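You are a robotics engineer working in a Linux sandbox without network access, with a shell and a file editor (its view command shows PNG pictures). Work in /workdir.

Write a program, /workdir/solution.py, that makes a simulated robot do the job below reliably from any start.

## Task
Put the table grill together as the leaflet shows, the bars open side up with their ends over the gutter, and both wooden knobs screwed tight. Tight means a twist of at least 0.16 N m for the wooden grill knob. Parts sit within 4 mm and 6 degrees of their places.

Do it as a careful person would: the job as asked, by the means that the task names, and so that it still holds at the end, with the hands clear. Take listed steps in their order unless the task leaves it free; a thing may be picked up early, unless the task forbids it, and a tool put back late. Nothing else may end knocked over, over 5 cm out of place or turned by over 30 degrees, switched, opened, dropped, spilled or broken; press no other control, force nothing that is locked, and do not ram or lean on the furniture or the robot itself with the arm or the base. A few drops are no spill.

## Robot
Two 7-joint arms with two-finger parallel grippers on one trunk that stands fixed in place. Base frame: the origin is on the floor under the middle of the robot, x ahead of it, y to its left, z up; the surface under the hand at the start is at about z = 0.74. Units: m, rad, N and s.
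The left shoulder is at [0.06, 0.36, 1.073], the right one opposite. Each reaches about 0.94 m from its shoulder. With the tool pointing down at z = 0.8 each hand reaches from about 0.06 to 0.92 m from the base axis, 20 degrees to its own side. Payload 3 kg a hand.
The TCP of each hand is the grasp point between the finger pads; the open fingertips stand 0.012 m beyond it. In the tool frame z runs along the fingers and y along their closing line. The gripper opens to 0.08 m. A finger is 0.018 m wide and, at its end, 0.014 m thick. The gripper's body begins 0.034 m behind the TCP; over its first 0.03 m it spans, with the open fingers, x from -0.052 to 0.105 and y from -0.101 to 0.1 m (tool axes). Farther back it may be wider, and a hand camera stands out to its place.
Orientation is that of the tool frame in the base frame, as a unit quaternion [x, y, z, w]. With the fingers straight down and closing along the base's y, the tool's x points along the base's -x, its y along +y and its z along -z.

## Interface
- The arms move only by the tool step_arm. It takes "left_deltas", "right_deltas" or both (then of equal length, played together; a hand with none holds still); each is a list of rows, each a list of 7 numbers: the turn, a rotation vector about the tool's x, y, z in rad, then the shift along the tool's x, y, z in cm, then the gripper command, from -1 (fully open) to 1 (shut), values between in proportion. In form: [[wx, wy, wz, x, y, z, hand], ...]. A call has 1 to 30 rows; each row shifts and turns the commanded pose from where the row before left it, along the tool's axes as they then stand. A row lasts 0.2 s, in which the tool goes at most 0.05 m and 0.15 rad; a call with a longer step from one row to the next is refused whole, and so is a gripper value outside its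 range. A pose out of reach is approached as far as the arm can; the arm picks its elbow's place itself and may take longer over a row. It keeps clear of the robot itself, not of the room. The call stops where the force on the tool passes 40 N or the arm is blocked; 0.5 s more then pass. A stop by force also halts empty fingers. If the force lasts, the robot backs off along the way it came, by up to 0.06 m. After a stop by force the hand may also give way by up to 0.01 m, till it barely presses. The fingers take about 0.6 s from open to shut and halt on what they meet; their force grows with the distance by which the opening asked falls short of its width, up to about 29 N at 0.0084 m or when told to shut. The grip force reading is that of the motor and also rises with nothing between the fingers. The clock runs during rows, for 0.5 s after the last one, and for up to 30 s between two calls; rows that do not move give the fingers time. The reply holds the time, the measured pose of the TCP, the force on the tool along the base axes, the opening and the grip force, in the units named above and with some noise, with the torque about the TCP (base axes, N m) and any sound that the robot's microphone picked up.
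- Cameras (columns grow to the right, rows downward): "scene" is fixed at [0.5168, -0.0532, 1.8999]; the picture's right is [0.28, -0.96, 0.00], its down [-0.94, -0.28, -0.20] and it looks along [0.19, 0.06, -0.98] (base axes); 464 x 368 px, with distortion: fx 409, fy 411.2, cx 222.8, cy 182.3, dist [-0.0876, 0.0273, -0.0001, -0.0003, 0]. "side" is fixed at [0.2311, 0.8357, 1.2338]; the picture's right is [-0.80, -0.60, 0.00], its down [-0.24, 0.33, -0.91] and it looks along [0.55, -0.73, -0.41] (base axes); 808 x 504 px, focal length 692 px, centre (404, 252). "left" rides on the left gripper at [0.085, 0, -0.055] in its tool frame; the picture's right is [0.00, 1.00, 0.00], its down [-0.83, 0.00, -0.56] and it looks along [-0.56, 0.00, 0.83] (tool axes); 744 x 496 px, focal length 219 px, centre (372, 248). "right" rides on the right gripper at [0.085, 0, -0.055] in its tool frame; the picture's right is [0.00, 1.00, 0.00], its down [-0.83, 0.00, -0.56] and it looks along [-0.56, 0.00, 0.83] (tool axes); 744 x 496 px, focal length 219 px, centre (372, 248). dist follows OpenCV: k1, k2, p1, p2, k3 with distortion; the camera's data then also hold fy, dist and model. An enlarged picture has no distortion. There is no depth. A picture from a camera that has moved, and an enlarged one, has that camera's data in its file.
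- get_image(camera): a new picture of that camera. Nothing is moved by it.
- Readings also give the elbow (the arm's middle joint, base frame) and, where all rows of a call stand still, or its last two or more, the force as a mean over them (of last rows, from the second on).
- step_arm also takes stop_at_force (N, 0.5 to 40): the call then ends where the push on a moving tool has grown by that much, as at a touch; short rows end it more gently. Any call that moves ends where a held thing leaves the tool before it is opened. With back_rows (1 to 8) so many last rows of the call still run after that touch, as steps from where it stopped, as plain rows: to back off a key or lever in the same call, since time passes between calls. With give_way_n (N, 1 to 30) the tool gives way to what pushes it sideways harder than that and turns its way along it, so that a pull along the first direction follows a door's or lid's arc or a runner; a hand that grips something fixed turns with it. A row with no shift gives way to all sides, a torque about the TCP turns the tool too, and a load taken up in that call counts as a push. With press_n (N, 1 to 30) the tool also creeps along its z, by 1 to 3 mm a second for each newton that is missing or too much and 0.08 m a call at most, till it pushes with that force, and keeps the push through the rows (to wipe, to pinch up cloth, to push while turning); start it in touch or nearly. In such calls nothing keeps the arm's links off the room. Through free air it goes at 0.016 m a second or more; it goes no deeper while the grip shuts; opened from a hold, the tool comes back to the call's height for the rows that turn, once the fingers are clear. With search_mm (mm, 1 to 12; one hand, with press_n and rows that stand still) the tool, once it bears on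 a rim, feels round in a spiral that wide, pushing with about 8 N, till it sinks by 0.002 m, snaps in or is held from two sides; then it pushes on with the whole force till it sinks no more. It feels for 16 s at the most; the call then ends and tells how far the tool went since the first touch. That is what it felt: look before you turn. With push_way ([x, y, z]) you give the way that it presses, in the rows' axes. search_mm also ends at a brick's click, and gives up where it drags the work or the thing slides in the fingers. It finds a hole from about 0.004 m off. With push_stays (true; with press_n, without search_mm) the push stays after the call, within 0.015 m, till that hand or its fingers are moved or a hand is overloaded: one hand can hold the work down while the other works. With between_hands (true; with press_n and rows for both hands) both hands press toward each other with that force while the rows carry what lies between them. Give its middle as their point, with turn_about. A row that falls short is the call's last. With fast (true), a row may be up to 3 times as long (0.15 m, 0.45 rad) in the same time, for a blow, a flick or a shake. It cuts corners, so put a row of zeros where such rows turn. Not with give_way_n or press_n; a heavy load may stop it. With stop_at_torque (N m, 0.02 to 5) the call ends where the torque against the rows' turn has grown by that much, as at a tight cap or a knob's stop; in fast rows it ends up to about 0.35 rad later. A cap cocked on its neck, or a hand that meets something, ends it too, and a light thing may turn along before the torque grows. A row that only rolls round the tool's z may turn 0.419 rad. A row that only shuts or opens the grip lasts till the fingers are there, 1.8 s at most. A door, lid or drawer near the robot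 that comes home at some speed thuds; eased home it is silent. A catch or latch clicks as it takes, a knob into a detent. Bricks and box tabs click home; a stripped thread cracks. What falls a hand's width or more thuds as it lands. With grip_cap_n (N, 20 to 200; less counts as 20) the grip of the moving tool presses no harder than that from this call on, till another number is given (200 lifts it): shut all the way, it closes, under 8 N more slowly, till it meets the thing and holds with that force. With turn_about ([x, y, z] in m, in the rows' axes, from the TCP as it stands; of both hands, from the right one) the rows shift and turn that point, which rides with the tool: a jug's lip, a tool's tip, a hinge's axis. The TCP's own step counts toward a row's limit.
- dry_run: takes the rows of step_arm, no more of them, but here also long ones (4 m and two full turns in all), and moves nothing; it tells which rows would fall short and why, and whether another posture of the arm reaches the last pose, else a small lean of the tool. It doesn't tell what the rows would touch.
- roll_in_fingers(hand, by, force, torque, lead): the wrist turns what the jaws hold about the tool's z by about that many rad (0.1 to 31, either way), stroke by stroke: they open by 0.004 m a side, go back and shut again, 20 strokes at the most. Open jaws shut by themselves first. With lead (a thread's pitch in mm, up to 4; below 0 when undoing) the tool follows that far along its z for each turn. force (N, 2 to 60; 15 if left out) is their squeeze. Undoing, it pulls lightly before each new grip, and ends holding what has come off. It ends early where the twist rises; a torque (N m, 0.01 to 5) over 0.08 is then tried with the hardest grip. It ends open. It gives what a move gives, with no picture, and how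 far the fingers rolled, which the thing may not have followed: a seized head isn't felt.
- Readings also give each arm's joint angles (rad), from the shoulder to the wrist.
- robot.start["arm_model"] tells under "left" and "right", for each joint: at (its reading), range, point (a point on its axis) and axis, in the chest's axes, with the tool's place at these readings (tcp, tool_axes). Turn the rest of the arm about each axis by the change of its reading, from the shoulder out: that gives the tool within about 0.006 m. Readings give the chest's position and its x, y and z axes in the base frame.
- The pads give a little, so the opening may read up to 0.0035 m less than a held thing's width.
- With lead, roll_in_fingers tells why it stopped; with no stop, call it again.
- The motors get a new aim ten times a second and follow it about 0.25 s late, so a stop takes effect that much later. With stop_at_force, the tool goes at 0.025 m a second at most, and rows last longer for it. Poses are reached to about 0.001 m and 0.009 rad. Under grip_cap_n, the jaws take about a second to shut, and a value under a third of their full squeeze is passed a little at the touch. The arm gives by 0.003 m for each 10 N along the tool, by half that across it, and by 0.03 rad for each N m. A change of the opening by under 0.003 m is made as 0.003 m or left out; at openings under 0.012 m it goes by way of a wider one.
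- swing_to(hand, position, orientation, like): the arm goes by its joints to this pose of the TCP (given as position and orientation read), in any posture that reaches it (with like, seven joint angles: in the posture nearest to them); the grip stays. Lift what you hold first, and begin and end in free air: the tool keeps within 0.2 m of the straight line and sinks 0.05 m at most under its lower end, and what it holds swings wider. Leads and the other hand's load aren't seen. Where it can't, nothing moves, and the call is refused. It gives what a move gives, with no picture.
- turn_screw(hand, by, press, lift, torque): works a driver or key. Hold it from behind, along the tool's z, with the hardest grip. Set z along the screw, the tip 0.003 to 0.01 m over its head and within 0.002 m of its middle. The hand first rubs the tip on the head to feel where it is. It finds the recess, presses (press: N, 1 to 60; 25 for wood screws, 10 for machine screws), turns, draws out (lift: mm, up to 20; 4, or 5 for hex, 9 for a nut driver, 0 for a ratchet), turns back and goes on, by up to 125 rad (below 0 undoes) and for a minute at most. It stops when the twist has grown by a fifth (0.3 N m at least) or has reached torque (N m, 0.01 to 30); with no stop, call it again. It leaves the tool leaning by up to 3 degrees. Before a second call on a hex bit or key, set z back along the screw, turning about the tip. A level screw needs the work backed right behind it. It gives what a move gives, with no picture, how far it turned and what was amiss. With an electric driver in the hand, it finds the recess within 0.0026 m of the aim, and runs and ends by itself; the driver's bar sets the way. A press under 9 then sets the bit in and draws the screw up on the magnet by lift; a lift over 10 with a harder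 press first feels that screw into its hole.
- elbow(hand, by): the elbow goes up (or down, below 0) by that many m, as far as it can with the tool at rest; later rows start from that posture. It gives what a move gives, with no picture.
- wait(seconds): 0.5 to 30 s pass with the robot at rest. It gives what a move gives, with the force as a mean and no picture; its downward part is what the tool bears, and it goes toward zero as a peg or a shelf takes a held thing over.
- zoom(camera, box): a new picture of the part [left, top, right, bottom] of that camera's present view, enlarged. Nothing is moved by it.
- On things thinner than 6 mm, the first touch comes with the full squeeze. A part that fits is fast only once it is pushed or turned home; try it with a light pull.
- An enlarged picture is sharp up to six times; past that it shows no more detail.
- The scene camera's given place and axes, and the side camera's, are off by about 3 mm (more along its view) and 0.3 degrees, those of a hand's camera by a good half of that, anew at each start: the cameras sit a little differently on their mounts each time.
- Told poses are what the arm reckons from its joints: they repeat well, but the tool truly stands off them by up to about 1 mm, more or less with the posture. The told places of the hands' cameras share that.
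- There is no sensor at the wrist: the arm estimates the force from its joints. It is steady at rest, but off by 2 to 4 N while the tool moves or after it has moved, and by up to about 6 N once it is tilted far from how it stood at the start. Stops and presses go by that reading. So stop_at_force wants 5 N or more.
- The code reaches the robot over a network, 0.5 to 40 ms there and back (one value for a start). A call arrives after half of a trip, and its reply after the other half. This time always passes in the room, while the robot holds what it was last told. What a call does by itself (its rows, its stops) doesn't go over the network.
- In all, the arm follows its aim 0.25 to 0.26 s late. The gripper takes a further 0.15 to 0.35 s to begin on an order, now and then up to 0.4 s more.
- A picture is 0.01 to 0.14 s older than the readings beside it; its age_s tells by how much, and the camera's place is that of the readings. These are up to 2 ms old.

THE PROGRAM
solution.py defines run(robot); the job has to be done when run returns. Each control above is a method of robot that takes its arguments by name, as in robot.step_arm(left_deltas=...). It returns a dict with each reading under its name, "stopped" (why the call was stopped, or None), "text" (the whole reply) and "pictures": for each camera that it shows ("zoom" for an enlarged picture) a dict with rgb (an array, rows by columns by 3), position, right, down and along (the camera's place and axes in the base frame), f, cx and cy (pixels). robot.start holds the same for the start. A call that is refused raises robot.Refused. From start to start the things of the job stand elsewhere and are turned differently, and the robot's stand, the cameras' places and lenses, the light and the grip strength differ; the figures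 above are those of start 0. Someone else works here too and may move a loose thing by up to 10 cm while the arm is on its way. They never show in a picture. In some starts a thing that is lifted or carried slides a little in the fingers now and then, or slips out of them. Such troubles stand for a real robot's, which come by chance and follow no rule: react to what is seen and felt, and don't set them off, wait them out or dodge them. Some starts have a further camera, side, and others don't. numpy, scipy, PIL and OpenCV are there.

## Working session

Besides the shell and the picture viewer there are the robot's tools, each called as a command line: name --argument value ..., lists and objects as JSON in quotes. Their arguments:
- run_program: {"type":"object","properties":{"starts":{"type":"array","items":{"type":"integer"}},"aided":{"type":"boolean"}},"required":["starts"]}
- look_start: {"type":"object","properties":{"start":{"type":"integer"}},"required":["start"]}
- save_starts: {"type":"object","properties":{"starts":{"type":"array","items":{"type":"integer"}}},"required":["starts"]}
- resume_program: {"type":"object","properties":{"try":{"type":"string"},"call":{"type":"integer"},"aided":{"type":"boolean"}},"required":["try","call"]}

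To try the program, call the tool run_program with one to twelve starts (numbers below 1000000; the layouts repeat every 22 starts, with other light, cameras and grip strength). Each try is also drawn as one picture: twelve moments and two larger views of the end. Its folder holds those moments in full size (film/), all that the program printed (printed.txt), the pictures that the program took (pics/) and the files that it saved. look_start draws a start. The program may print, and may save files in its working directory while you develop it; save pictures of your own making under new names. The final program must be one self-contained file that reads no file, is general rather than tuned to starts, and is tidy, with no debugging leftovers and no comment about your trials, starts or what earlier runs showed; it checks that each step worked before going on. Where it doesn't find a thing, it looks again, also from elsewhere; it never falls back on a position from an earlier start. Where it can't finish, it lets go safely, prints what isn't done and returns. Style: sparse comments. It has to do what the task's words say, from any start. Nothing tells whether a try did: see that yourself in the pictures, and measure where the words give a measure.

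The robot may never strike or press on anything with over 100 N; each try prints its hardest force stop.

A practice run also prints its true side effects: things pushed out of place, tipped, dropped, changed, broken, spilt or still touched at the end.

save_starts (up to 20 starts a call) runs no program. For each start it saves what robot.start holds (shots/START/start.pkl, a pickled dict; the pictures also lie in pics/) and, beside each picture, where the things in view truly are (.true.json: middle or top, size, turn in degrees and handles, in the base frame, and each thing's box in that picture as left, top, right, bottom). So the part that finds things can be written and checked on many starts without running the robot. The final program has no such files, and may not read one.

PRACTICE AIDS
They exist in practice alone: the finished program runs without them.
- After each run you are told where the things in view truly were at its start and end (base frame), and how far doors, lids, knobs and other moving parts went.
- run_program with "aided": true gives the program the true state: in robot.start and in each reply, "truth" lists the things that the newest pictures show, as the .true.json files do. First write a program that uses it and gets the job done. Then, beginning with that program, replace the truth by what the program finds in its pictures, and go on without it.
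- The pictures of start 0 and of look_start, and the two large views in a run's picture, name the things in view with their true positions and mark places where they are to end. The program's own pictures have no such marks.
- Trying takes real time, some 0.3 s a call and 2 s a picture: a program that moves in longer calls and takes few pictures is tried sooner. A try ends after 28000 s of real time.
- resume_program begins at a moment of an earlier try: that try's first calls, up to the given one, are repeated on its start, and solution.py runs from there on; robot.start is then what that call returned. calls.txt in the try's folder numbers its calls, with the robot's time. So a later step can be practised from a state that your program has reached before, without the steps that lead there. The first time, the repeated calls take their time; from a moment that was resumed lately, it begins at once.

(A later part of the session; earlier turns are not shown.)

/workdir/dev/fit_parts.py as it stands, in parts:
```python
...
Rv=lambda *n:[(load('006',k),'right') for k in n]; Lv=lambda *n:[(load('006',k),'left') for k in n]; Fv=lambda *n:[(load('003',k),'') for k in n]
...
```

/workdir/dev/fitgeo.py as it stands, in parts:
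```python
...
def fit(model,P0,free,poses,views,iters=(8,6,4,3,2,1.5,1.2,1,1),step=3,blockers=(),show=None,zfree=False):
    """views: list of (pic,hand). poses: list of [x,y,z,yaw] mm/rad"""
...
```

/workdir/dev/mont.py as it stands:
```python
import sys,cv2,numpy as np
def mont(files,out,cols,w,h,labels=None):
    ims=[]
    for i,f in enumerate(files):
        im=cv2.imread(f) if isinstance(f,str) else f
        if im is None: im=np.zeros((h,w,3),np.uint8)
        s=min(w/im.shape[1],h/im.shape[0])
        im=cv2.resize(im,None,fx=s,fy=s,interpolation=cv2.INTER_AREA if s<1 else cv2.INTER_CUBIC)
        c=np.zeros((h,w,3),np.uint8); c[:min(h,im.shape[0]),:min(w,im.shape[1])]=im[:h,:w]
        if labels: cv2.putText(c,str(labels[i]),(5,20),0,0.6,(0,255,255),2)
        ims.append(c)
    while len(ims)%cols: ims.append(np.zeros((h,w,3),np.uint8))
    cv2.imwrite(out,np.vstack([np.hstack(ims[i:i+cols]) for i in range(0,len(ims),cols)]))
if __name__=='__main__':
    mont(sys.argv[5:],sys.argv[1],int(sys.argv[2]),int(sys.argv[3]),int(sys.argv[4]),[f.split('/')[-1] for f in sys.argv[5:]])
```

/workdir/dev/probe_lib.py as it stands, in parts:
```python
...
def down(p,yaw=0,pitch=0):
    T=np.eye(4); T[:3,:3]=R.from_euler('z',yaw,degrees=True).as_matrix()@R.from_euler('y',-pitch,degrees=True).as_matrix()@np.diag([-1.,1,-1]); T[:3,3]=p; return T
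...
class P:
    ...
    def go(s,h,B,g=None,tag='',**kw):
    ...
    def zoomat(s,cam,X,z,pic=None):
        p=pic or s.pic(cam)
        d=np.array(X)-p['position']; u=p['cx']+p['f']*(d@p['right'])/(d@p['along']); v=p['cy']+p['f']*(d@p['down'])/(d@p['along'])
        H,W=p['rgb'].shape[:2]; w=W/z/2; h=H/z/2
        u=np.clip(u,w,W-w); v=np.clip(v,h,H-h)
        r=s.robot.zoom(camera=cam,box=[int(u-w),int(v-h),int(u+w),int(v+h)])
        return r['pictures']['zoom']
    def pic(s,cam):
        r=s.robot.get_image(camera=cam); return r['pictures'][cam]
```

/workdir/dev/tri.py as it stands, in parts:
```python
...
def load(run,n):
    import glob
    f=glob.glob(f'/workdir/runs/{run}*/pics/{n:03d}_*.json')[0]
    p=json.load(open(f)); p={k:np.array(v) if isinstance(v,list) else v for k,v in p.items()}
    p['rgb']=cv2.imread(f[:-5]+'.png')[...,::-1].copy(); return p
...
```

View /workdir/out/m1.png

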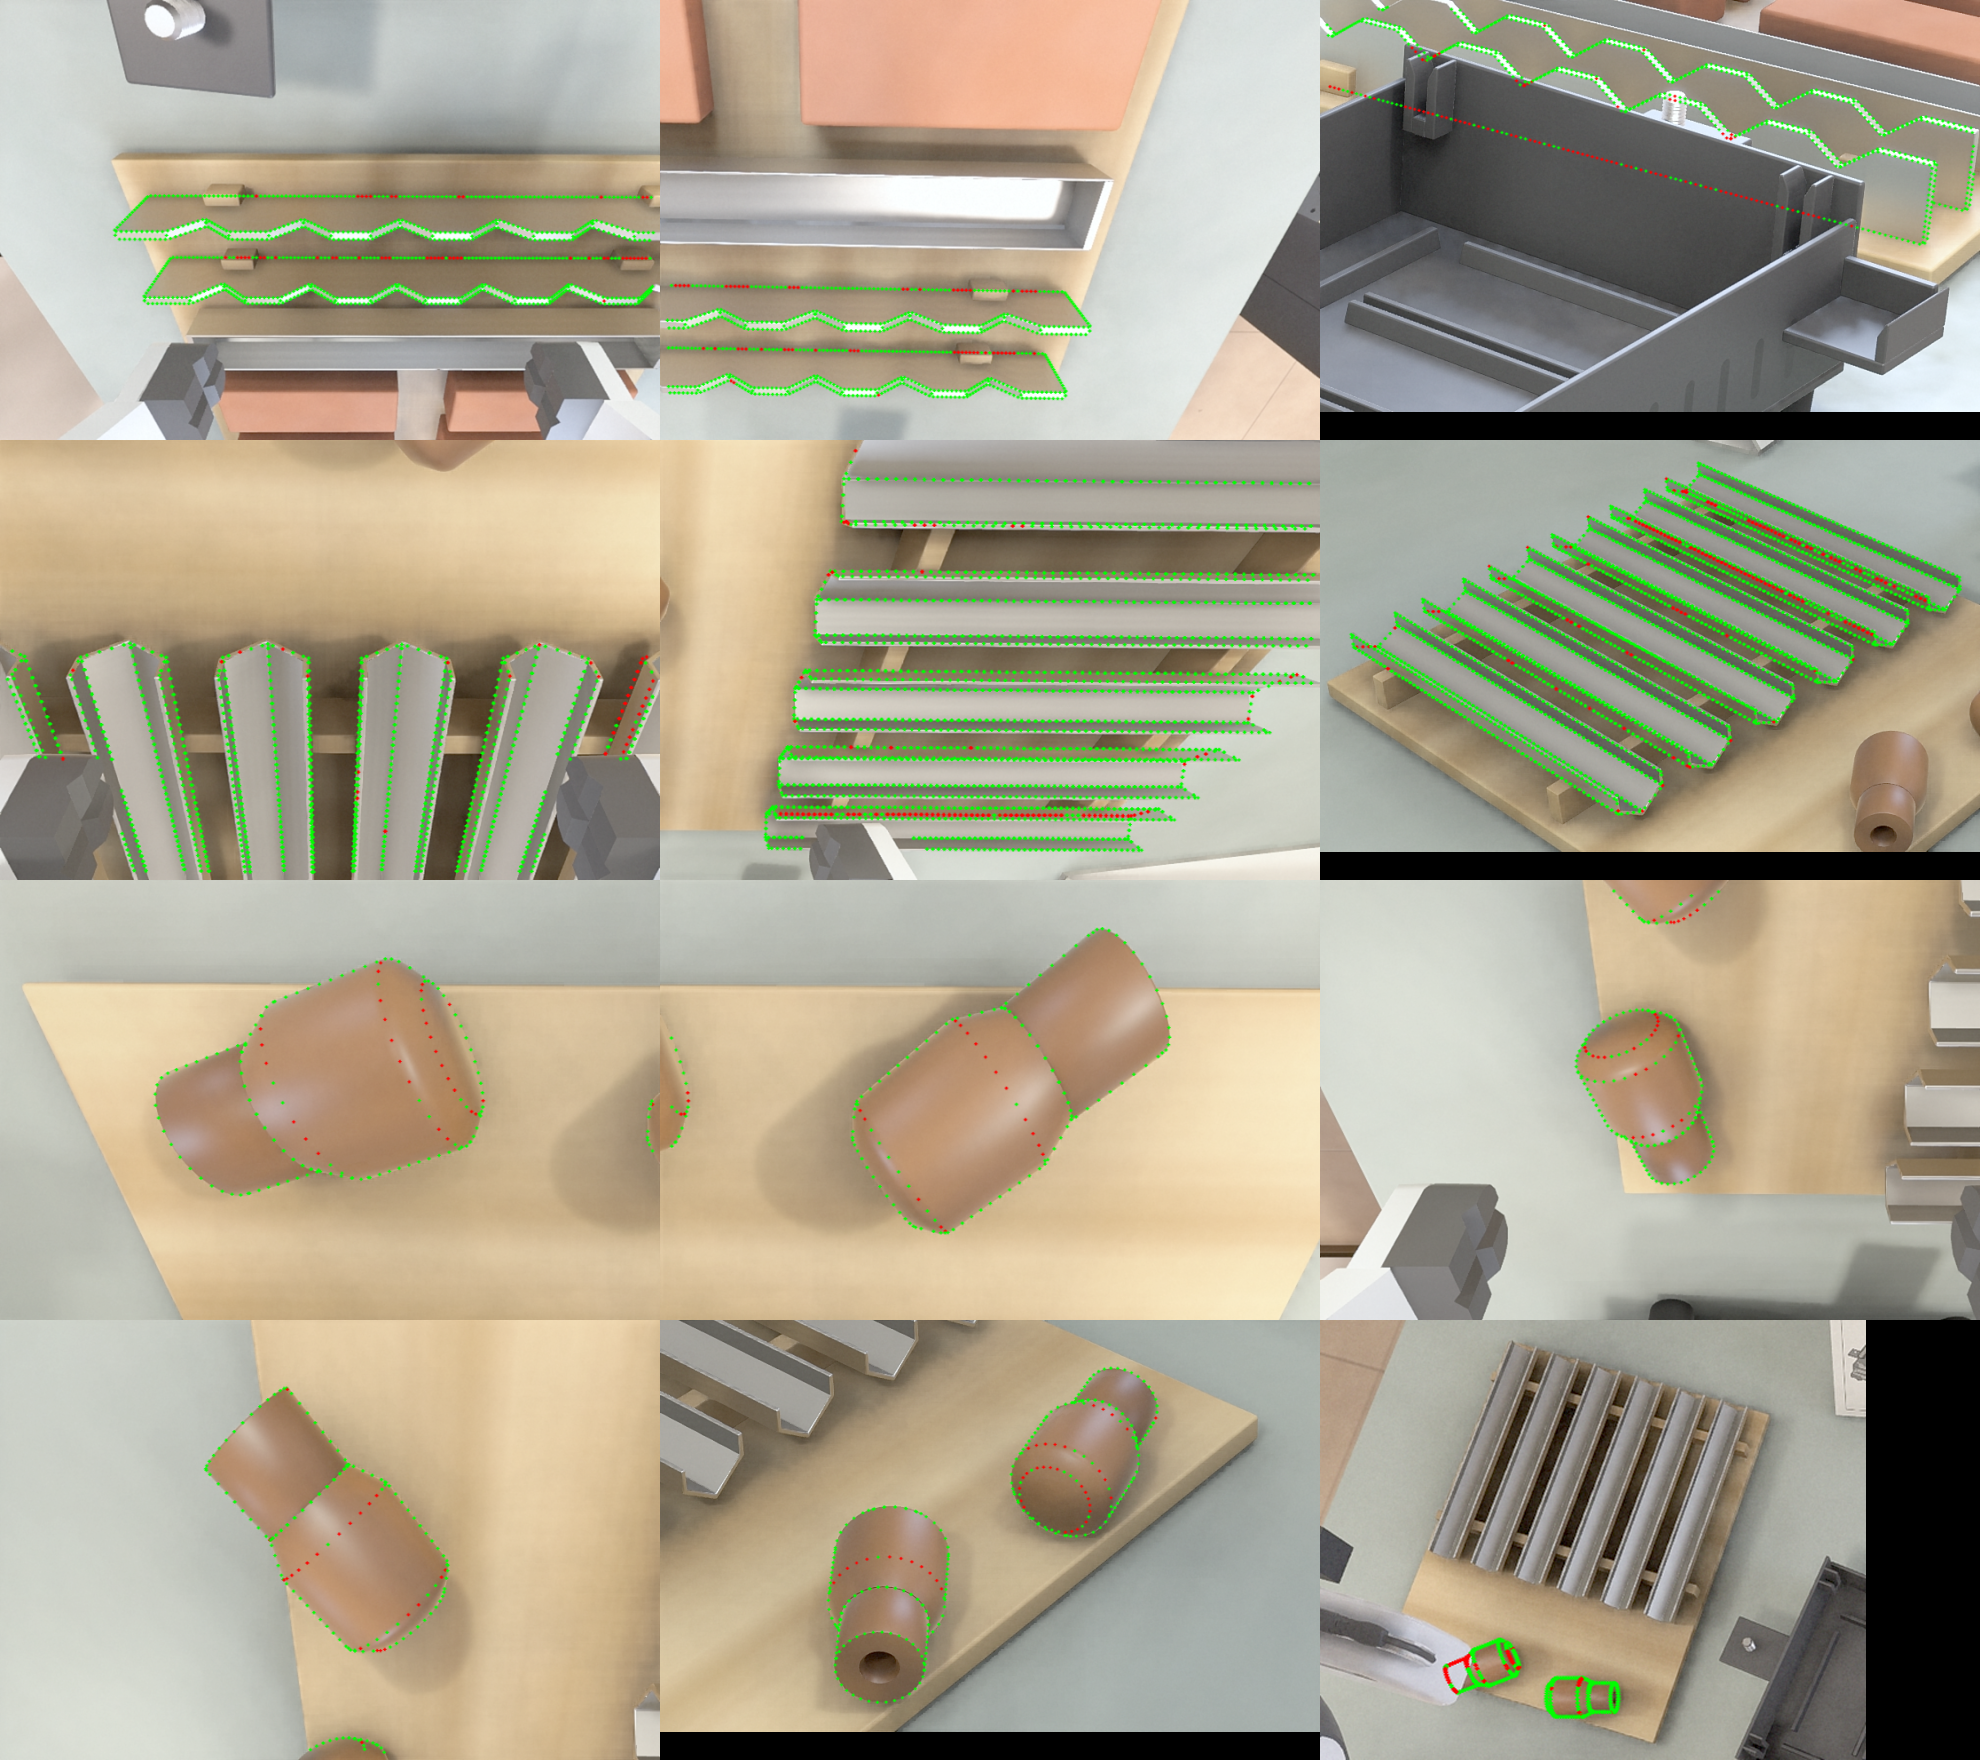

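```bash
cd /workdir/dev; cat >> fit_parts.py <<'E'
s2=(5,4,3,2,2,1.5,1.5,1.2,1,1,1.5,1.5,1.2,1.2,1,1,1,1)
if w=='bar2':
    fit(bar,dict(L=98,w=12,wi=10.7,a=9,ai=9.6,b=1.6,h=17.3),['wi','a','ai','b'],[[815.3+.2*k,305.3+38*k,757.4,np.radians(-.25)] for k in range(6)],Lv(48,53)+Fv(14,15),iters=s2,step=3,show=[0,1,3])
if w=='gutter2':
    fit(gutter,dict(L=132,w=14.5,wi=13.2,Li=130,f=1.5,h=22),['wi','Li','f'],[[751,-294.8,751,np.radians(-.34)]],Rv(33,36,37,41)+Fv(13,7),iters=s2,step=3,show=[0,3,4])
E
for w in bar2 gutter2; do python3 fit_parts.py $w; cp ../out/m1.png ../out/p_$w.png; done; python3 -c "
import cv2,numpy as np
cv2.imwrite('../out/m1.png',np.vstack([cv2.imread(f'../out/p_{w}.png') for w in ('bar2','gutter2')]))"
cd /workdir; cat dev/probe_lib.py > solution.py; cat >> solution.py <<'E'
def run(robot):
    p=P(robot)
    def shots(h,pts):
        im=p.pic(h)
        for X,z in pts: p.zoomat(h,X,z,im)
    # gripper seen by the other hand
    p.go('right',down([0.52,-0.05,1.05],0,0))
    T=down([0.56,0.16,1.0],-90,50); p.go('left',T)
    shots('left',[([0.52,-0.05,1.06],3),([0.52,-0.05,1.08],1.6)])
    p.go('right',down([0.52,-0.05,1.05],80,0),g=0.2)
    shots('left',[([0.52,-0.05,1.06],6),([0.52,-0.05,1.08],1.6)])
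    shots('side',[([0.52,-0.05,1.07],6),([0.52,-0.05,1.10],3)])
    p.go('right',down([0.52,-0.05,1.05],-37,0),g=0.2)
    shots('side',[([0.52,-0.05,1.07],6),([0.52,-0.05,1.10],3)])
    shots('right',[([0.52,-0.05,1.05],3)])
    p.go('right',down([0.52,-0.05,1.05],53,0),g=1)
    shots('side',[([0.52,-0.05,1.07],6),([0.52,-0.05,1.10],3)])
    shots('right',[([0.52,-0.05,1.05],3)])
    p.go('left',down([0.55,0.3,1.05],0,0))
    for g in (0.9,0.8,0.7,0.6,0.4,0.7,0.8,0.9,0.95,1,-1):
        r=robot.step_arm(right_deltas=[[0,0,0,0,0,0,g]]); print(g,r['right_grip_width'],r['right_finger_force'],r['time_s']); p.r=r
    p.g['right']=-1
    p.go('right',down([0.7,-0.1,1.0],0,0))
    p.go('right',down([0.84,-0.10,0.90],0,25))
    shots('right',[([0.985,-0.13,0.80],6),([0.99,-0.05,0.80],6)])
    p.go('right',down([0.88,-0.12,0.87],0,35))
    shots('right',[([0.985,-0.13,0.80],5)])
    p.go('right',down([0.7,-0.1,1.0],0,0))
E
```

```text
wi=10.6(0.0) a=9.6(0.1) ai=10.5(0.1) b=2.8(0.1)
poses [[815.38 304.85 757.4   -0.3 ]
 [815.71 342.88 757.4   -0.31]
 [815.95 380.97 757.4   -0.31]
 [816.15 419.11 757.4   -0.27]
 [816.48 457.25 757.4   -0.26]
 [816.64 495.44 757.4   -0.29]]
hands [[ 0.    0.    0.    0.    0.    0.  ]
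 [-0.28  1.26  0.72 -0.   -0.06  0.06]]
match 0.8543327733953642
wi=13.9(0.1) Li=128.9(0.2) f=1.1(0.2)
poses [[ 751.16 -295.69  751.     -0.28]]
hands [[-0.19 -0.53  1.9   0.28 -0.13 -0.01]
 [ 0.    0.    0.    0.    0.    0.  ]]
match 0.837199472581486
```

run_program --starts '[0]'

```text
start 0: the program ran to its end; ended at 37 s after 45 calls; force stops 0; side effects: none; picture: runs/007_start0/film.png
truly, at the start (base frame, m): table grill body middle [0.674, 0.047, 0.781], turned -96.0 degrees; grill bar middle [0.816, 0.495, 0.766], turned -90.0 degrees; grill bar middle [0.815, 0.457, 0.766], turned -90.0 degrees; grill bar middle [0.815, 0.419, 0.766], turned -90.0 degrees; grill bar middle [0.815, 0.381, 0.766], turned -90.0 degrees; grill bar middle [0.815, 0.343, 0.766], turned -90.0 degrees; grill bar middle [0.815, 0.305, 0.766], turned -90.0 degrees; notched bearer middle [0.751, -0.209, 0.766], turned 0.0 degrees; notched bearer middle [0.751, -0.246, 0.766], turned 0.0 degrees; grease gutter middle [0.751, -0.294, 0.762], turned 0.0 degrees; fire brick middle [0.678, -0.348, 0.763], turned -90.0 degrees; fire brick middle [0.678, -0.412, 0.763], turned -90.0 degrees; fire brick middle [0.822, -0.349, 0.763], turned -90.0 degrees; fire brick middle [0.822, -0.413, 0.763], turned -90.0 degrees; wooden grill knob middle [0.637, 0.431, 0.767], turned 129.0 degrees; wooden grill knob middle [0.637, 0.344, 0.767], turned -73.0 degrees
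truly, at the end (base frame, m): table grill body middle [0.674, 0.047, 0.781], turned -96.0 degrees; grill bar middle [0.816, 0.495, 0.766], turned -90.0 degrees; grill bar middle [0.815, 0.457, 0.766], turned -90.0 degrees; grill bar middle [0.815, 0.419, 0.766], turned -90.0 degrees; grill bar middle [0.815, 0.381, 0.766], turned -90.0 degrees; grill bar middle [0.815, 0.343, 0.766], turned -90.0 degrees; grill bar middle [0.815, 0.305, 0.766], turned -90.0 degrees; notched bearer middle [0.751, -0.209, 0.766], turned 0.0 degrees; notched bearer middle [0.751, -0.246, 0.766], turned 0.0 degrees; grease gutter middle [0.751, -0.294, 0.762], turned 0.0 degrees; fire brick middle [0.678, -0.348, 0.763], turned -90.0 degrees; fire brick middle [0.678, -0.412, 0.763], turned -90.0 degrees; fire brick middle [0.822, -0.349, 0.763], turned -90.0 degrees; fire brick middle [0.822, -0.413, 0.763], turned -90.0 degrees; wooden grill knob middle [0.637, 0.431, 0.767], turned 129.0 degrees; wooden grill knob middle [0.637, 0.344, 0.767], turned -73.0 degrees
 right 5 rows t 1.6 err mm [-0.2  0.6 -0.2] rot [-0.002 -0.002 -0.002] None [] real 1.3 F [-1.4, -3.3, -1.2] w 0.08 0.0
 left 13 rows t 4.7 err mm [-0.2  0.6  0.7] rot [-0.004   0.0026 -0.0012] None [] real 2.3 F [0.3, -0.4, 2.3] w 0.08 0.0
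 right 10 rows t 7.3 err mm [-0.1 -0.2  0.2] rot [0.0015 0.0013 0.0032] None [] real 1.9 F [-2.0, -0.6, -0.2] w 0.0317 0.0
 right 15 rows t 11.1 err mm [-0.1 -0.1 -0.2] rot [-0.0013  0.0025 -0.0034] None [] real 1.9 F [0.0, -1.5, 1.2] w 0.0317 0.0
 right 12 rows t 14.2 err mm [0.1 0.3 0. ] rot [-0.0036  0.0027  0.0058] None [] real 1.6 F [-0.4, -2.5, 1.6] w 0.0 22.7
 left 13 rows t 17.5 err mm [0.5 0.8 0. ] rot [0.    0.006 0.004] None [] real 1.6 F [-3.8, -2.4, 0.9] w 0.08 0.1
0.9 0.0038 0.0 18.9
0.8 0.008 0.1 20.1
0.7 0.0122 0.1 21.4
0.6 0.016 0.1 22.6
0.4 0.024 0.0 23.7
0.7 0.0122 0.1 24.8
0.8 0.008 0.0 25.9
0.9 0.0042 0.2 27.1
0.95 0.0115 0.0 28.3
1 0.0 22.4 29.2
-1 0.08 0.0 30.5
 right 7 rows t 32.4 err mm [ 0.1 -0.3  0.3] rot [ 0.004 -0.002 -0.006] None [] real 0.9 F [0.1, -1.9, -0.2] w 0.08 0.0
 right 5 rows t 34.1 err mm [-0.5  1.1  0.2] rot [-0.0013  0.0031  0.0059] None [] real 1.2 F [0.7, -2.3, 0.0] w 0.08 0.1
 right 2 rows t 35.1 err mm [0.5 0.3 0.9] rot [-0.0018 -0.0029  0.0057] None [] real 0.5 F [-0.2, -0.7, -0.7] w 0.08 0.1
 right 6 rows t 37.0 err mm [-0.4  0.  -1.5] rot [-0.002 -0.006 -0.004] None [] real 0.8 F [2.0, -1.8, -1.5] w 0.08 0.0
```

View /workdir/out/m1.png

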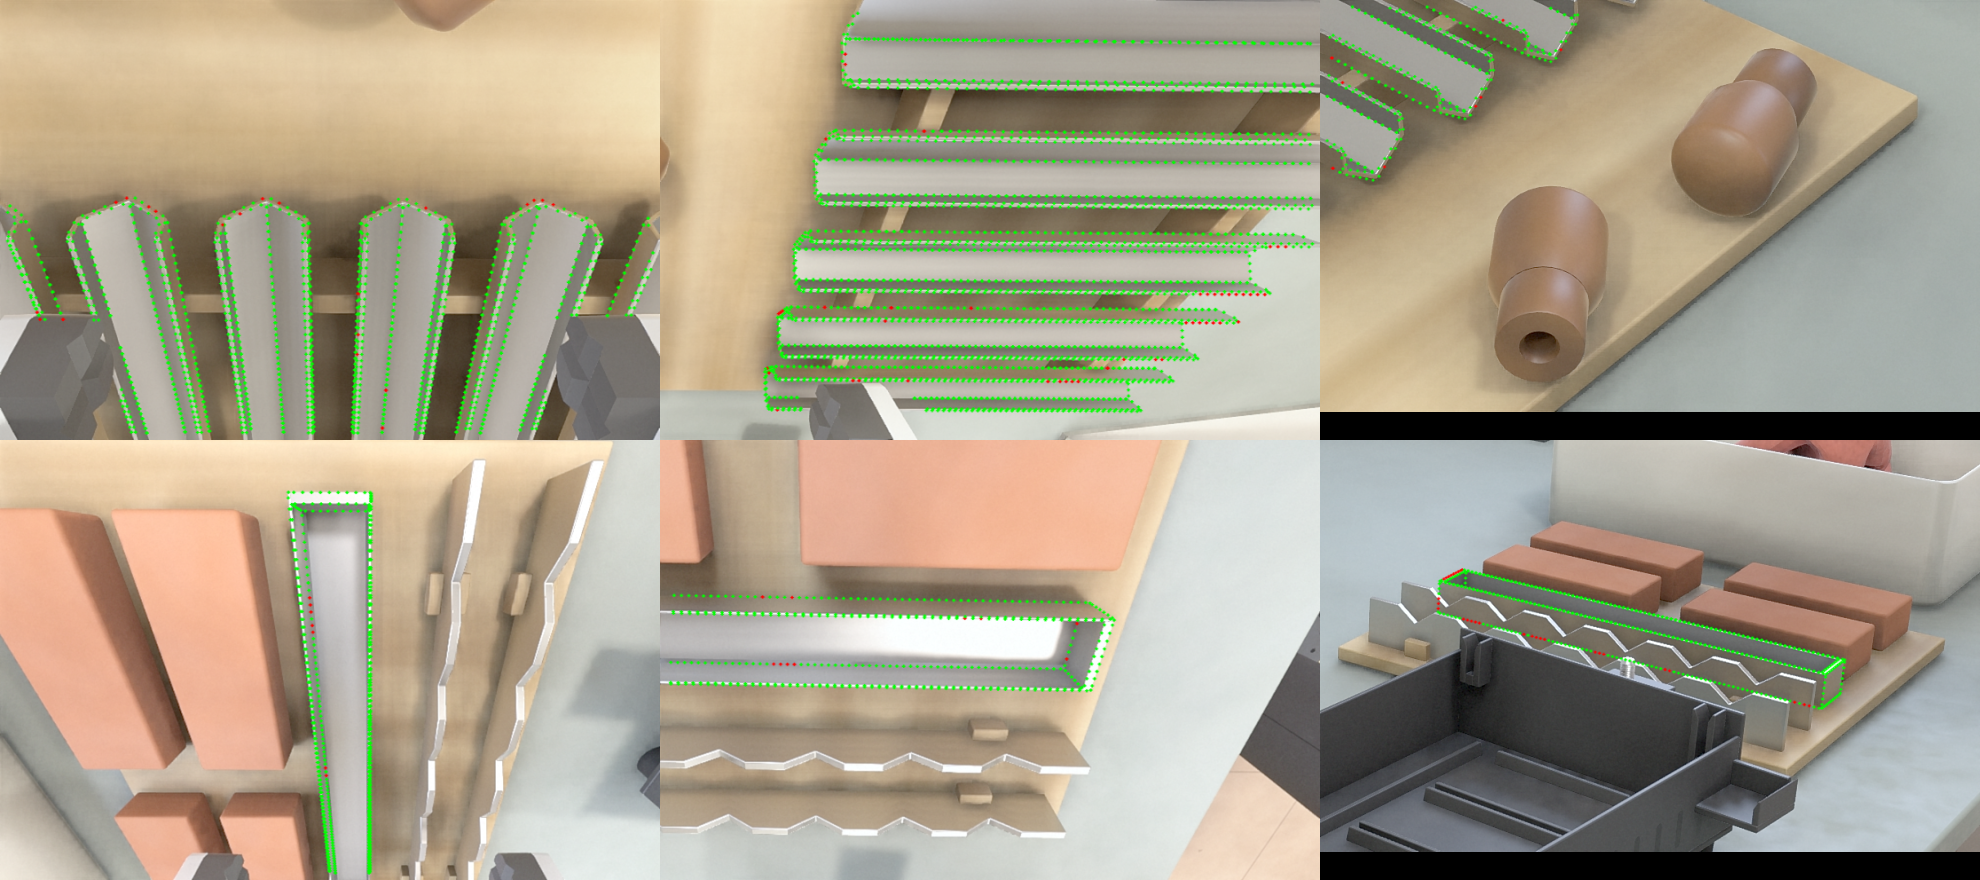

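```bash
cd /workdir; python3 dev/mont.py out/m1.png 4 500 333 $(ls runs/007_start0/pics/*zoom.png)
```

```text
(no output)
```

View /workdir/out/m1.png

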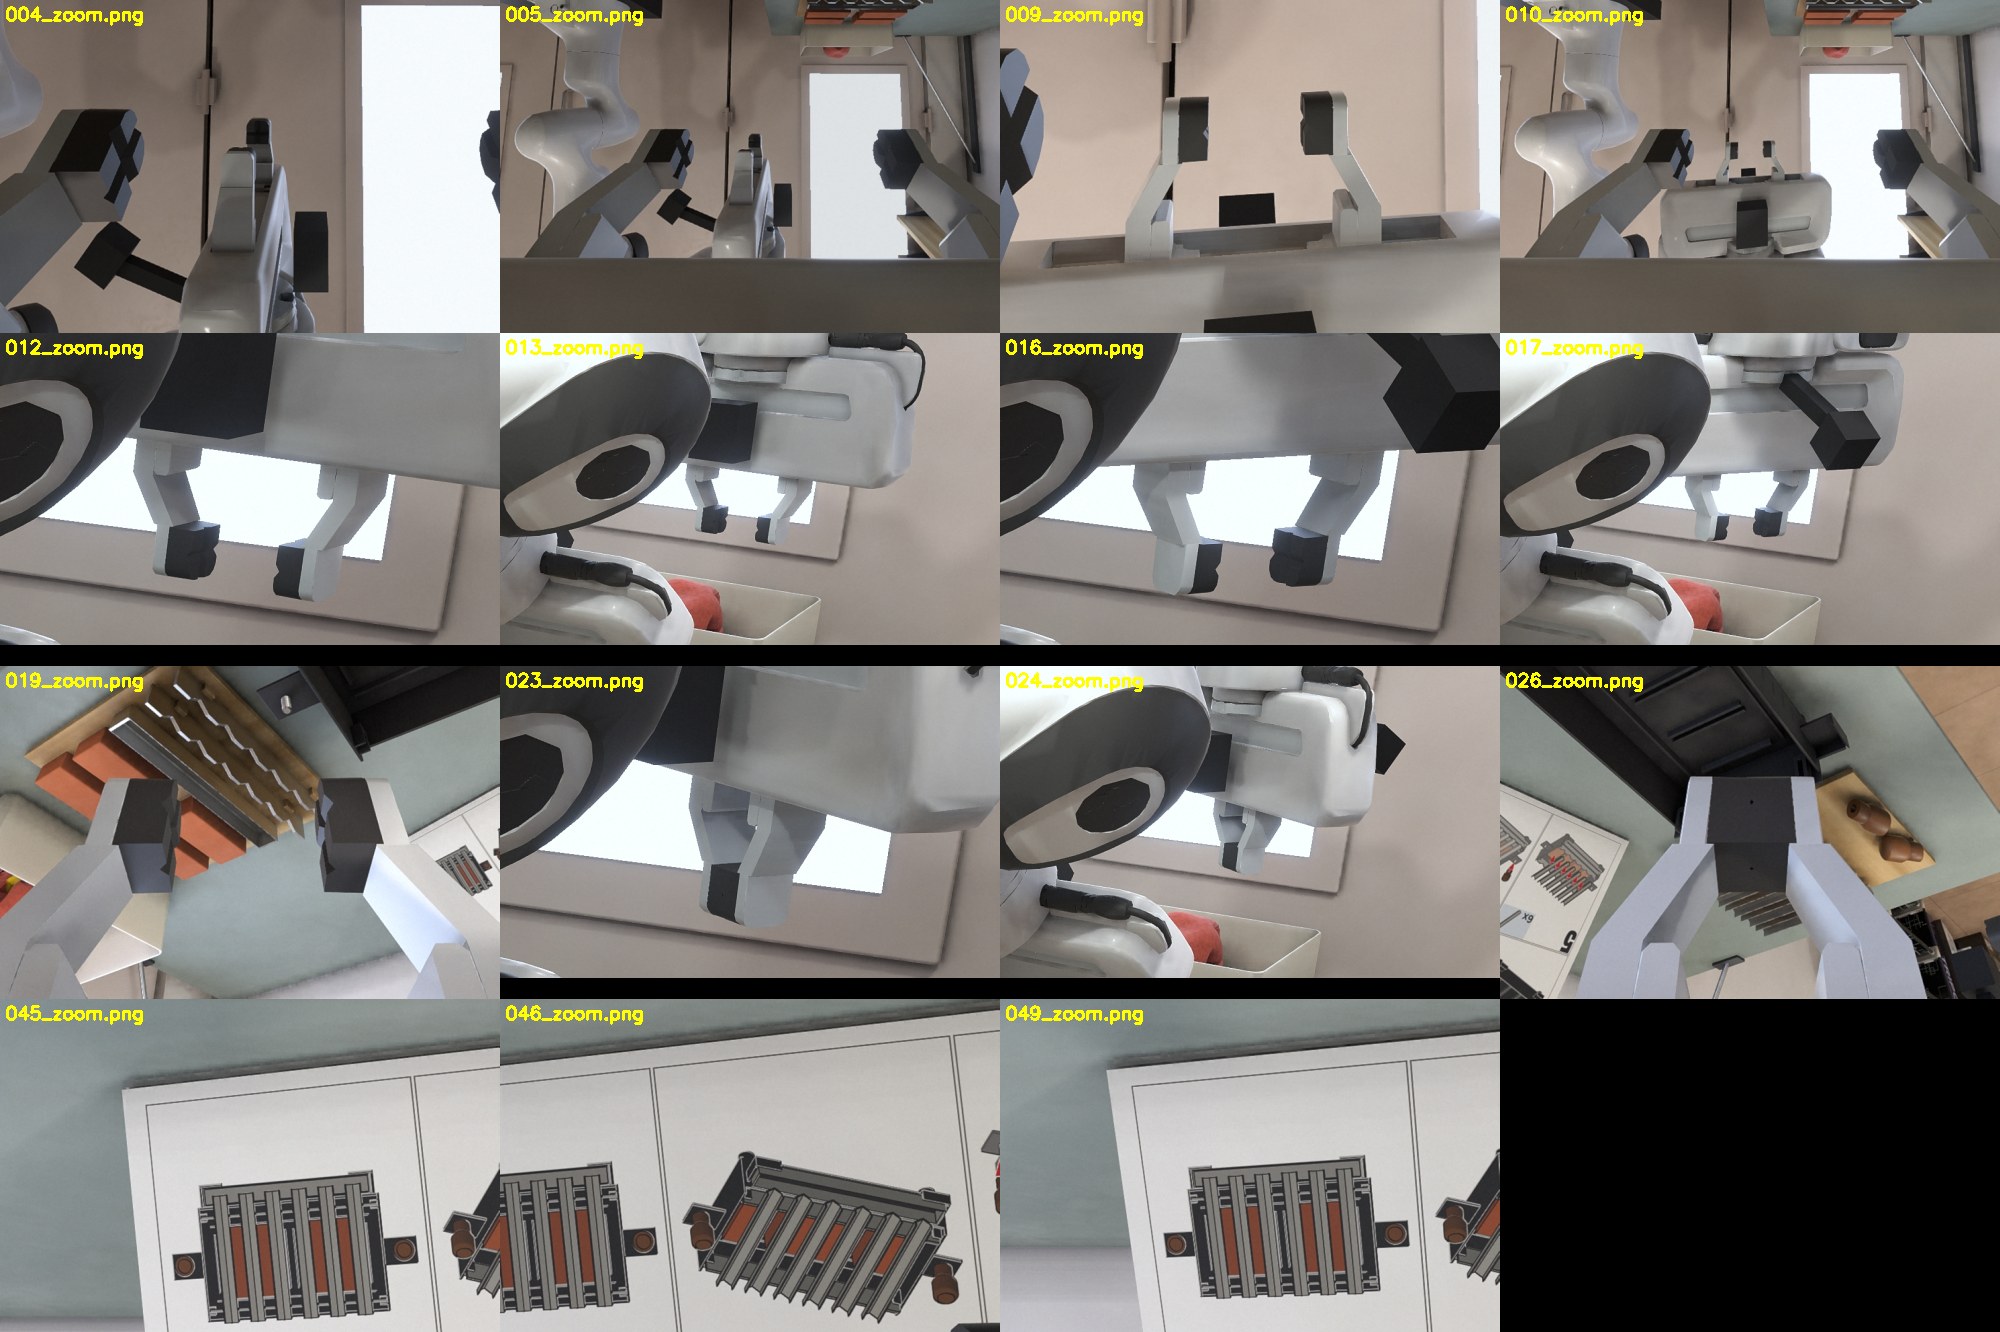

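```bash
cd /workdir; python3 - <<'E'
import cv2,numpy as np
im=cv2.imread('runs/007_start0/pics/049_zoom.png')
c=im[210:470,220:640]
c=cv2.resize(c,None,fx=4,fy=4,interpolation=cv2.INTER_CUBIC)
cv2.imwrite('out/m1.png',c)
E
```

```text
(no output)
```

View /workdir/out/m1.png

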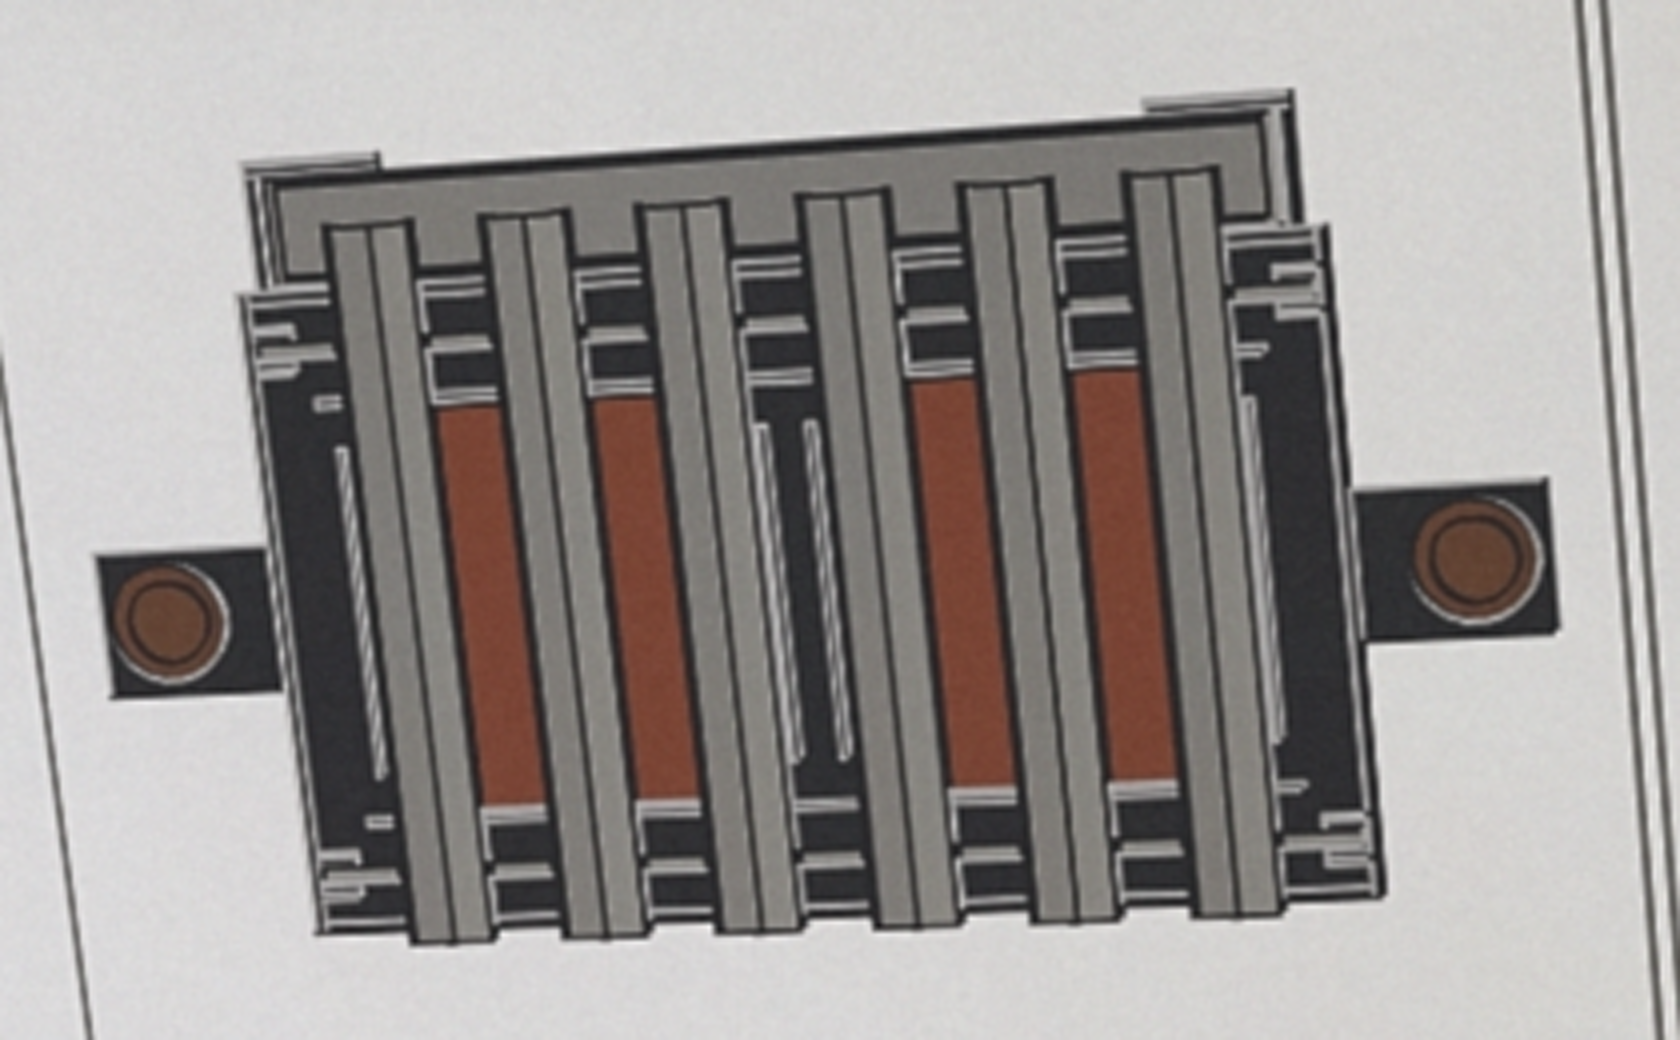

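```bash
cd /workdir; python3 - <<'E'
import cv2,numpy as np
src=np.array([[240,294],[1327,228],[1383,896],[318,934],[97,555],[112,697],[1547,480],[1557,630],[243,163],[1292,92]],float)
dst=np.array([[143,-88],[-143,-88],[-143,88],[143,88],[192,-20],[192,20],[-192,-20],[-192,20],[137,-123],[-137,-123]],float)
H,_=cv2.findHomography(src,dst)
f=lambda p:np.round(cv2.perspectiveTransform(np.array([p],float),H)[0],1)
print(f(src)-dst)
print(f([[370,224],[525,214],[683,204],[843,193],[1005,183],[1171,172]]))
print(f([[453,941],[605,936],[760,931],[917,926],[1076,920],[1237,915]]))
print('gutter',f([[272,182],[1266,116],[284,273],[1272,218]]),'knobs',f([[169,622],[1475,559]]),'bearer',f([[775,323],[832,860]]))
E
cat dev/probe_lib.py > solution.py; cat >> solution.py <<'E'
def run(robot):
    p=P(robot)
    def show():
        r=robot.get_image(camera='scene')
        print([(t['centre'],t['yaw'],t['tilt']) for t in r['truth'] if 'body' in t['name']])
    print(type(robot.start['truth']), robot.start['truth'][:1])
    a=np.radians(88); u=np.array([np.cos(a),np.sin(a),0]); v=np.array([-u[1],u[0],0]); c=np.array([0.803,0.036,0.74])+0.0175*v
    B=lambda x,y,z: c+u*x+v*y+[0,0,z]
    p.go('right',down([0.45,-0.4,1.05]))
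    X=B(0,.0865,.065)
    p.go('left',down(X+[0,0,.08],88),g=0.3)
    p.go('left',down(X,88),stop_at_force=10)
    p.go('left',down(X,88),g=1)
    for k in range(1,4):
        p.go('left',down(X+[-.02*k,0,0],88),step=0.005); print(p.r['left_wrist_torque'])
    show()
    X=X+[-.06,0,0]
    for k in range(1,5):
        p.go('left',down(X,88-10*k),turn=0.03); print(p.r['left_wrist_torque']); show()
    p.go('left',down(X+[0,0,.01],48),step=0.005); print(p.r['left_wrist_torque']); show()
    p.go('left',down(X,48),step=0.005)
    p.go('left',down(X,48),g=0.3)
    p.go('left',down(X+[0,0,.1],48))
E
```

```text
[[-0.3 -0.3]
 [ 0.2  0.3]
 [ 0.3  0. ]
 [ 0.   0.3]
 [-0.6  0.3]
 [ 0.3 -0.3]
 [-0.5  0.3]
 [-0.1 -0.6]
 [ 0.5 -0.1]
 [ 0.   0.1]]
[[ 105.2 -104.7]
 [  63.4 -104.7]
 [  21.4 -104.6]
 [ -20.6 -104.7]
 [ -62.5 -104.6]
 [-104.9 -104.6]]
[[ 105.8   91.6]
 [  63.9   91.6]
 [  21.7   91.7]
 [ -20.5   91.8]
 [ -62.6   91.7]
 [-104.7   91.8]]
gutter [[ 130.3 -117.5]
 [-130.  -117.3]
 [ 130.   -93.1]
 [-129.3  -91.2]] knobs [[ 173.7   -0.3]
 [-173.    -0.2]] bearer [[  0.6 -71.9]
 [  0.4  72.9]]
```

run_program --starts '[7]' --aided true

```text
start 7: the program ran to its end; ended at 26 s after 21 calls; force stops 0; side effects: none; picture: runs/008_start7/film.png
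truly, at the start (base frame, m): table grill body middle [0.803, 0.036, 0.781], turned 88.0 degrees; grill bar middle [0.837, 0.491, 0.766], turned -91.0 degrees; grill bar middle [0.837, 0.453, 0.766], turned -91.0 degrees; grill bar middle [0.836, 0.415, 0.766], turned -91.0 degrees; grill bar middle [0.835, 0.377, 0.766], turned -91.0 degrees; grill bar middle [0.834, 0.339, 0.766], turned -91.0 degrees; grill bar middle [0.834, 0.301, 0.766], turned -91.0 degrees; notched bearer middle [0.8, -0.205, 0.766], turned 0.0 degrees; notched bearer middle [0.8, -0.242, 0.766], turned 0.0 degrees; grease gutter middle [0.8, -0.29, 0.762], turned 0.0 degrees; fire brick middle [0.728, -0.344, 0.763], turned -90.0 degrees; fire brick middle [0.728, -0.408, 0.763], turned -90.0 degrees; fire brick middle [0.872, -0.344, 0.763], turned -90.0 degrees; fire brick middle [0.872, -0.408, 0.763], turned -90.0 degrees; wooden grill knob middle [0.626, 0.263, 0.756], turned -109.0 degrees; wooden grill knob middle [0.657, 0.339, 0.767], turned -123.0 degrees
truly, at the end (base frame, m): table grill body middle [0.741, 0.035, 0.781], turned 87.0 degrees; grill bar middle [0.837, 0.491, 0.766], turned -91.0 degrees; grill bar middle [0.837, 0.453, 0.766], turned -91.0 degrees; grill bar middle [0.836, 0.415, 0.766], turned -91.0 degrees; grill bar middle [0.835, 0.377, 0.766], turned -91.0 degrees; grill bar middle [0.834, 0.339, 0.766], turned -91.0 degrees; grill bar middle [0.834, 0.301, 0.766], turned -91.0 degrees; notched bearer middle [0.8, -0.205, 0.766], turned 0.0 degrees; notched bearer middle [0.8, -0.242, 0.766], turned 0.0 degrees; grease gutter middle [0.8, -0.29, 0.762], turned 0.0 degrees; fire brick middle [0.728, -0.344, 0.763], turned -90.0 degrees; fire brick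 middle [0.728, -0.408, 0.763], turned -90.0 degrees; fire brick middle [0.872, -0.344, 0.763], turned -90.0 degrees; fire brick middle [0.872, -0.408, 0.763], turned -90.0 degrees; wooden grill knob middle [0.626, 0.263, 0.756], turned -109.0 degrees; wooden grill knob middle [0.657, 0.339, 0.767], turned -123.0 degrees
42 0.0066] None [] real 1.2 F [0.5, -0.1, 1.4] w 0.0282 0.1
 left 3 rows t 8.5 err mm [ 1.0366 -0.3295  0.2   ] rot [-0.0015 -0.007  -0.0103] None [] real 1.6 F [0.9, -1.4, 0.9] w 0.0282 0.3
 left 1 rows t 9.7 err mm [0.1366 0.1705 0.3   ] rot [ 0.      0.0028 -0.0047] None [] real 1.3 F [1.0, -0.8, 3.9] w 0.003 29.5
 left 5 rows t 11.2 err mm [4.0366 1.5705 0.2   ] rot [-0.0028  0.      0.0066] None [] real 1.4 F [13.4, -4.1, -1.3] w 0.003 30.0
   !! ["left joints allow a turn about the tool's z of: [6.109, -0.524]"] [0.552, 0.812, -0.093, 1.566, 0.099, 0.77, 1.958]
[0.39, 0.39, -0.01]
 left 5 rows t 12.8 err mm [1.1366 1.2705 0.5   ] rot [-0.0015 -0.0042  0.0094] None [] real 1.7 F [14.7, 2.2, 4.6] w 0.003 30.3
[0.27, 0.45, 0.1]
 left 5 rows t 14.3 err mm [0.5366 0.2705 0.9   ] rot [ 0.0014 -0.0014  0.0038] None [] real 1.8 F [14.5, 1.7, 2.0] w 0.003 29.2
[0.04, 0.37, 0.1]
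[([0.744, 0.037, 0.781], 88.0, 0)]
 left 6 rows t 16.0 err mm [-0.0634  0.4705  0.7   ] rot [ 0.0025 -0.0031  0.0153] None [] real 1.7 F [13.8, 4.7, 4.3] w 0.0059 29.7
[-0.15, 0.32, 0.66]
[([0.743, 0.037, 0.781], 88.0, 0)]
 left 7 rows t 18.0 err mm [-0.1634  0.3705  0.5   ] rot [-0.0011  0.0017  0.0069] None [] real 1.8 F [13.1, 1.9, 1.9] w 0.0095 29.4
[0.21, 0.21, 0.82]
[([0.743, 0.037, 0.781], 88.0, 0)]
 left 7 rows t 20.0 err mm [-0.4634 -0.1295  0.4   ] rot [0.     0.     0.0054] None [] real 1.5 F [11.6, 3.9, 5.0] w 0.0135 29.6
[-0.14, 0.18, 1.04]
[([0.743, 0.037, 0.781], 88.0, 0)]
 left 6 rows t 21.7 err mm [-1.0634 -0.7295 -0.3   ] rot [0.0018 0.0008 0.0135] None [] real 1.4 F [6.5, 2.5, 3.9] w 0.0181 29.8
[0.0, -0.02, 1.65]
[([0.742, 0.037, 0.781], 88.0, 0)]
 left 3 rows t 22.9 err mm [-3.4634  1.0705 -9.9   ] rot [ 0.0002  0.0045 -0.0143] None [] real 1.0 F [4.6, 2.5, -9.1] w 0.0185 29.8
   !! ["left joints allow a turn about the tool's z of: [5.411, -1.222]"] [0.52, 0.702, -0.016, 1.766, 0.021, 0.677, 1.316]
[-0.25, 0.1, 1.09]
[([0.74, 0.037, 0.781], 87.0, 0)]
 left 1 rows t 23.7 err mm [-2.4634  0.2705  0.7   ] rot [-0.0006  0.0063 -0.008 ] None [] real 0.6 F [-4.1, 5.0, -5.8] w 0.0184 30.2
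 left 1 rows t 24.9 err mm [ 1.0366 -4.4295  5.4   ] rot [-0.001  -0.0026 -0.0348] None [] real 0.8 F [-3.8, 1.4, -1.6] w 0.0289 1.3
   !! ["left joints allow a turn about the tool's z of: [5.585, -1.222]"] [0.522, 0.707, -0.014, 1.744, 0.014, 0.689, 1.306]
 left 3 rows t 26.0 err mm [ 0.5366 -0.1295 -0.2   ] rot [ 0.0045 -0.0002  0.0001] None [] real 0.6 F [0.8, -0.5, 0.1] w 0.0284 0.0
```

```bash
cd /workdir
python3 - <<'E'
import sys; sys.path.insert(0,'dev')
import pickle,cv2,numpy as np
from mont import mont
ims=[]
for s in range(22):
    p=pickle.load(open(f'shots/{s}/start.pkl','rb'))['pictures']['scene']
    X,Y=np.meshgrid(np.arange(1.05,0.42,-.0026),np.arange(.7,-.7,-.0028),indexing='ij')
    d=np.stack([X,Y,X*0+.74],-1)-p['position']; z=d@p['along']; x=d@p['right']/z; y=d@p['down']/z; r=x*x+y*y; k=1+p['dist'][0]*r+p['dist'][1]*r*r
    im=cv2.remap(p['rgb'][...,::-1].copy(),(p['cx']+p['f']*x*k).astype('f4'),(p['cy']+p['fy']*y*k).astype('f4'),cv2.INTER_CUBIC)
    for xx in (.5,.55,.6): cv2.line(im,(0,int((1.05-xx)/.0026)),(500,int((1.05-xx)/.0026)),(0,255,255) if xx!=.55 else (255,0,0),1)
    for yy in (.36,-.36): cv2.circle(im,(int((.7-yy)/.0028),int(.99/.0026)),int(.8/.0027),(0,255,0),1)
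    ims.append(im)
mont(ims,'out/m1.png',4,500,243,list(range(22)))
E
```

```text
(no output)
```

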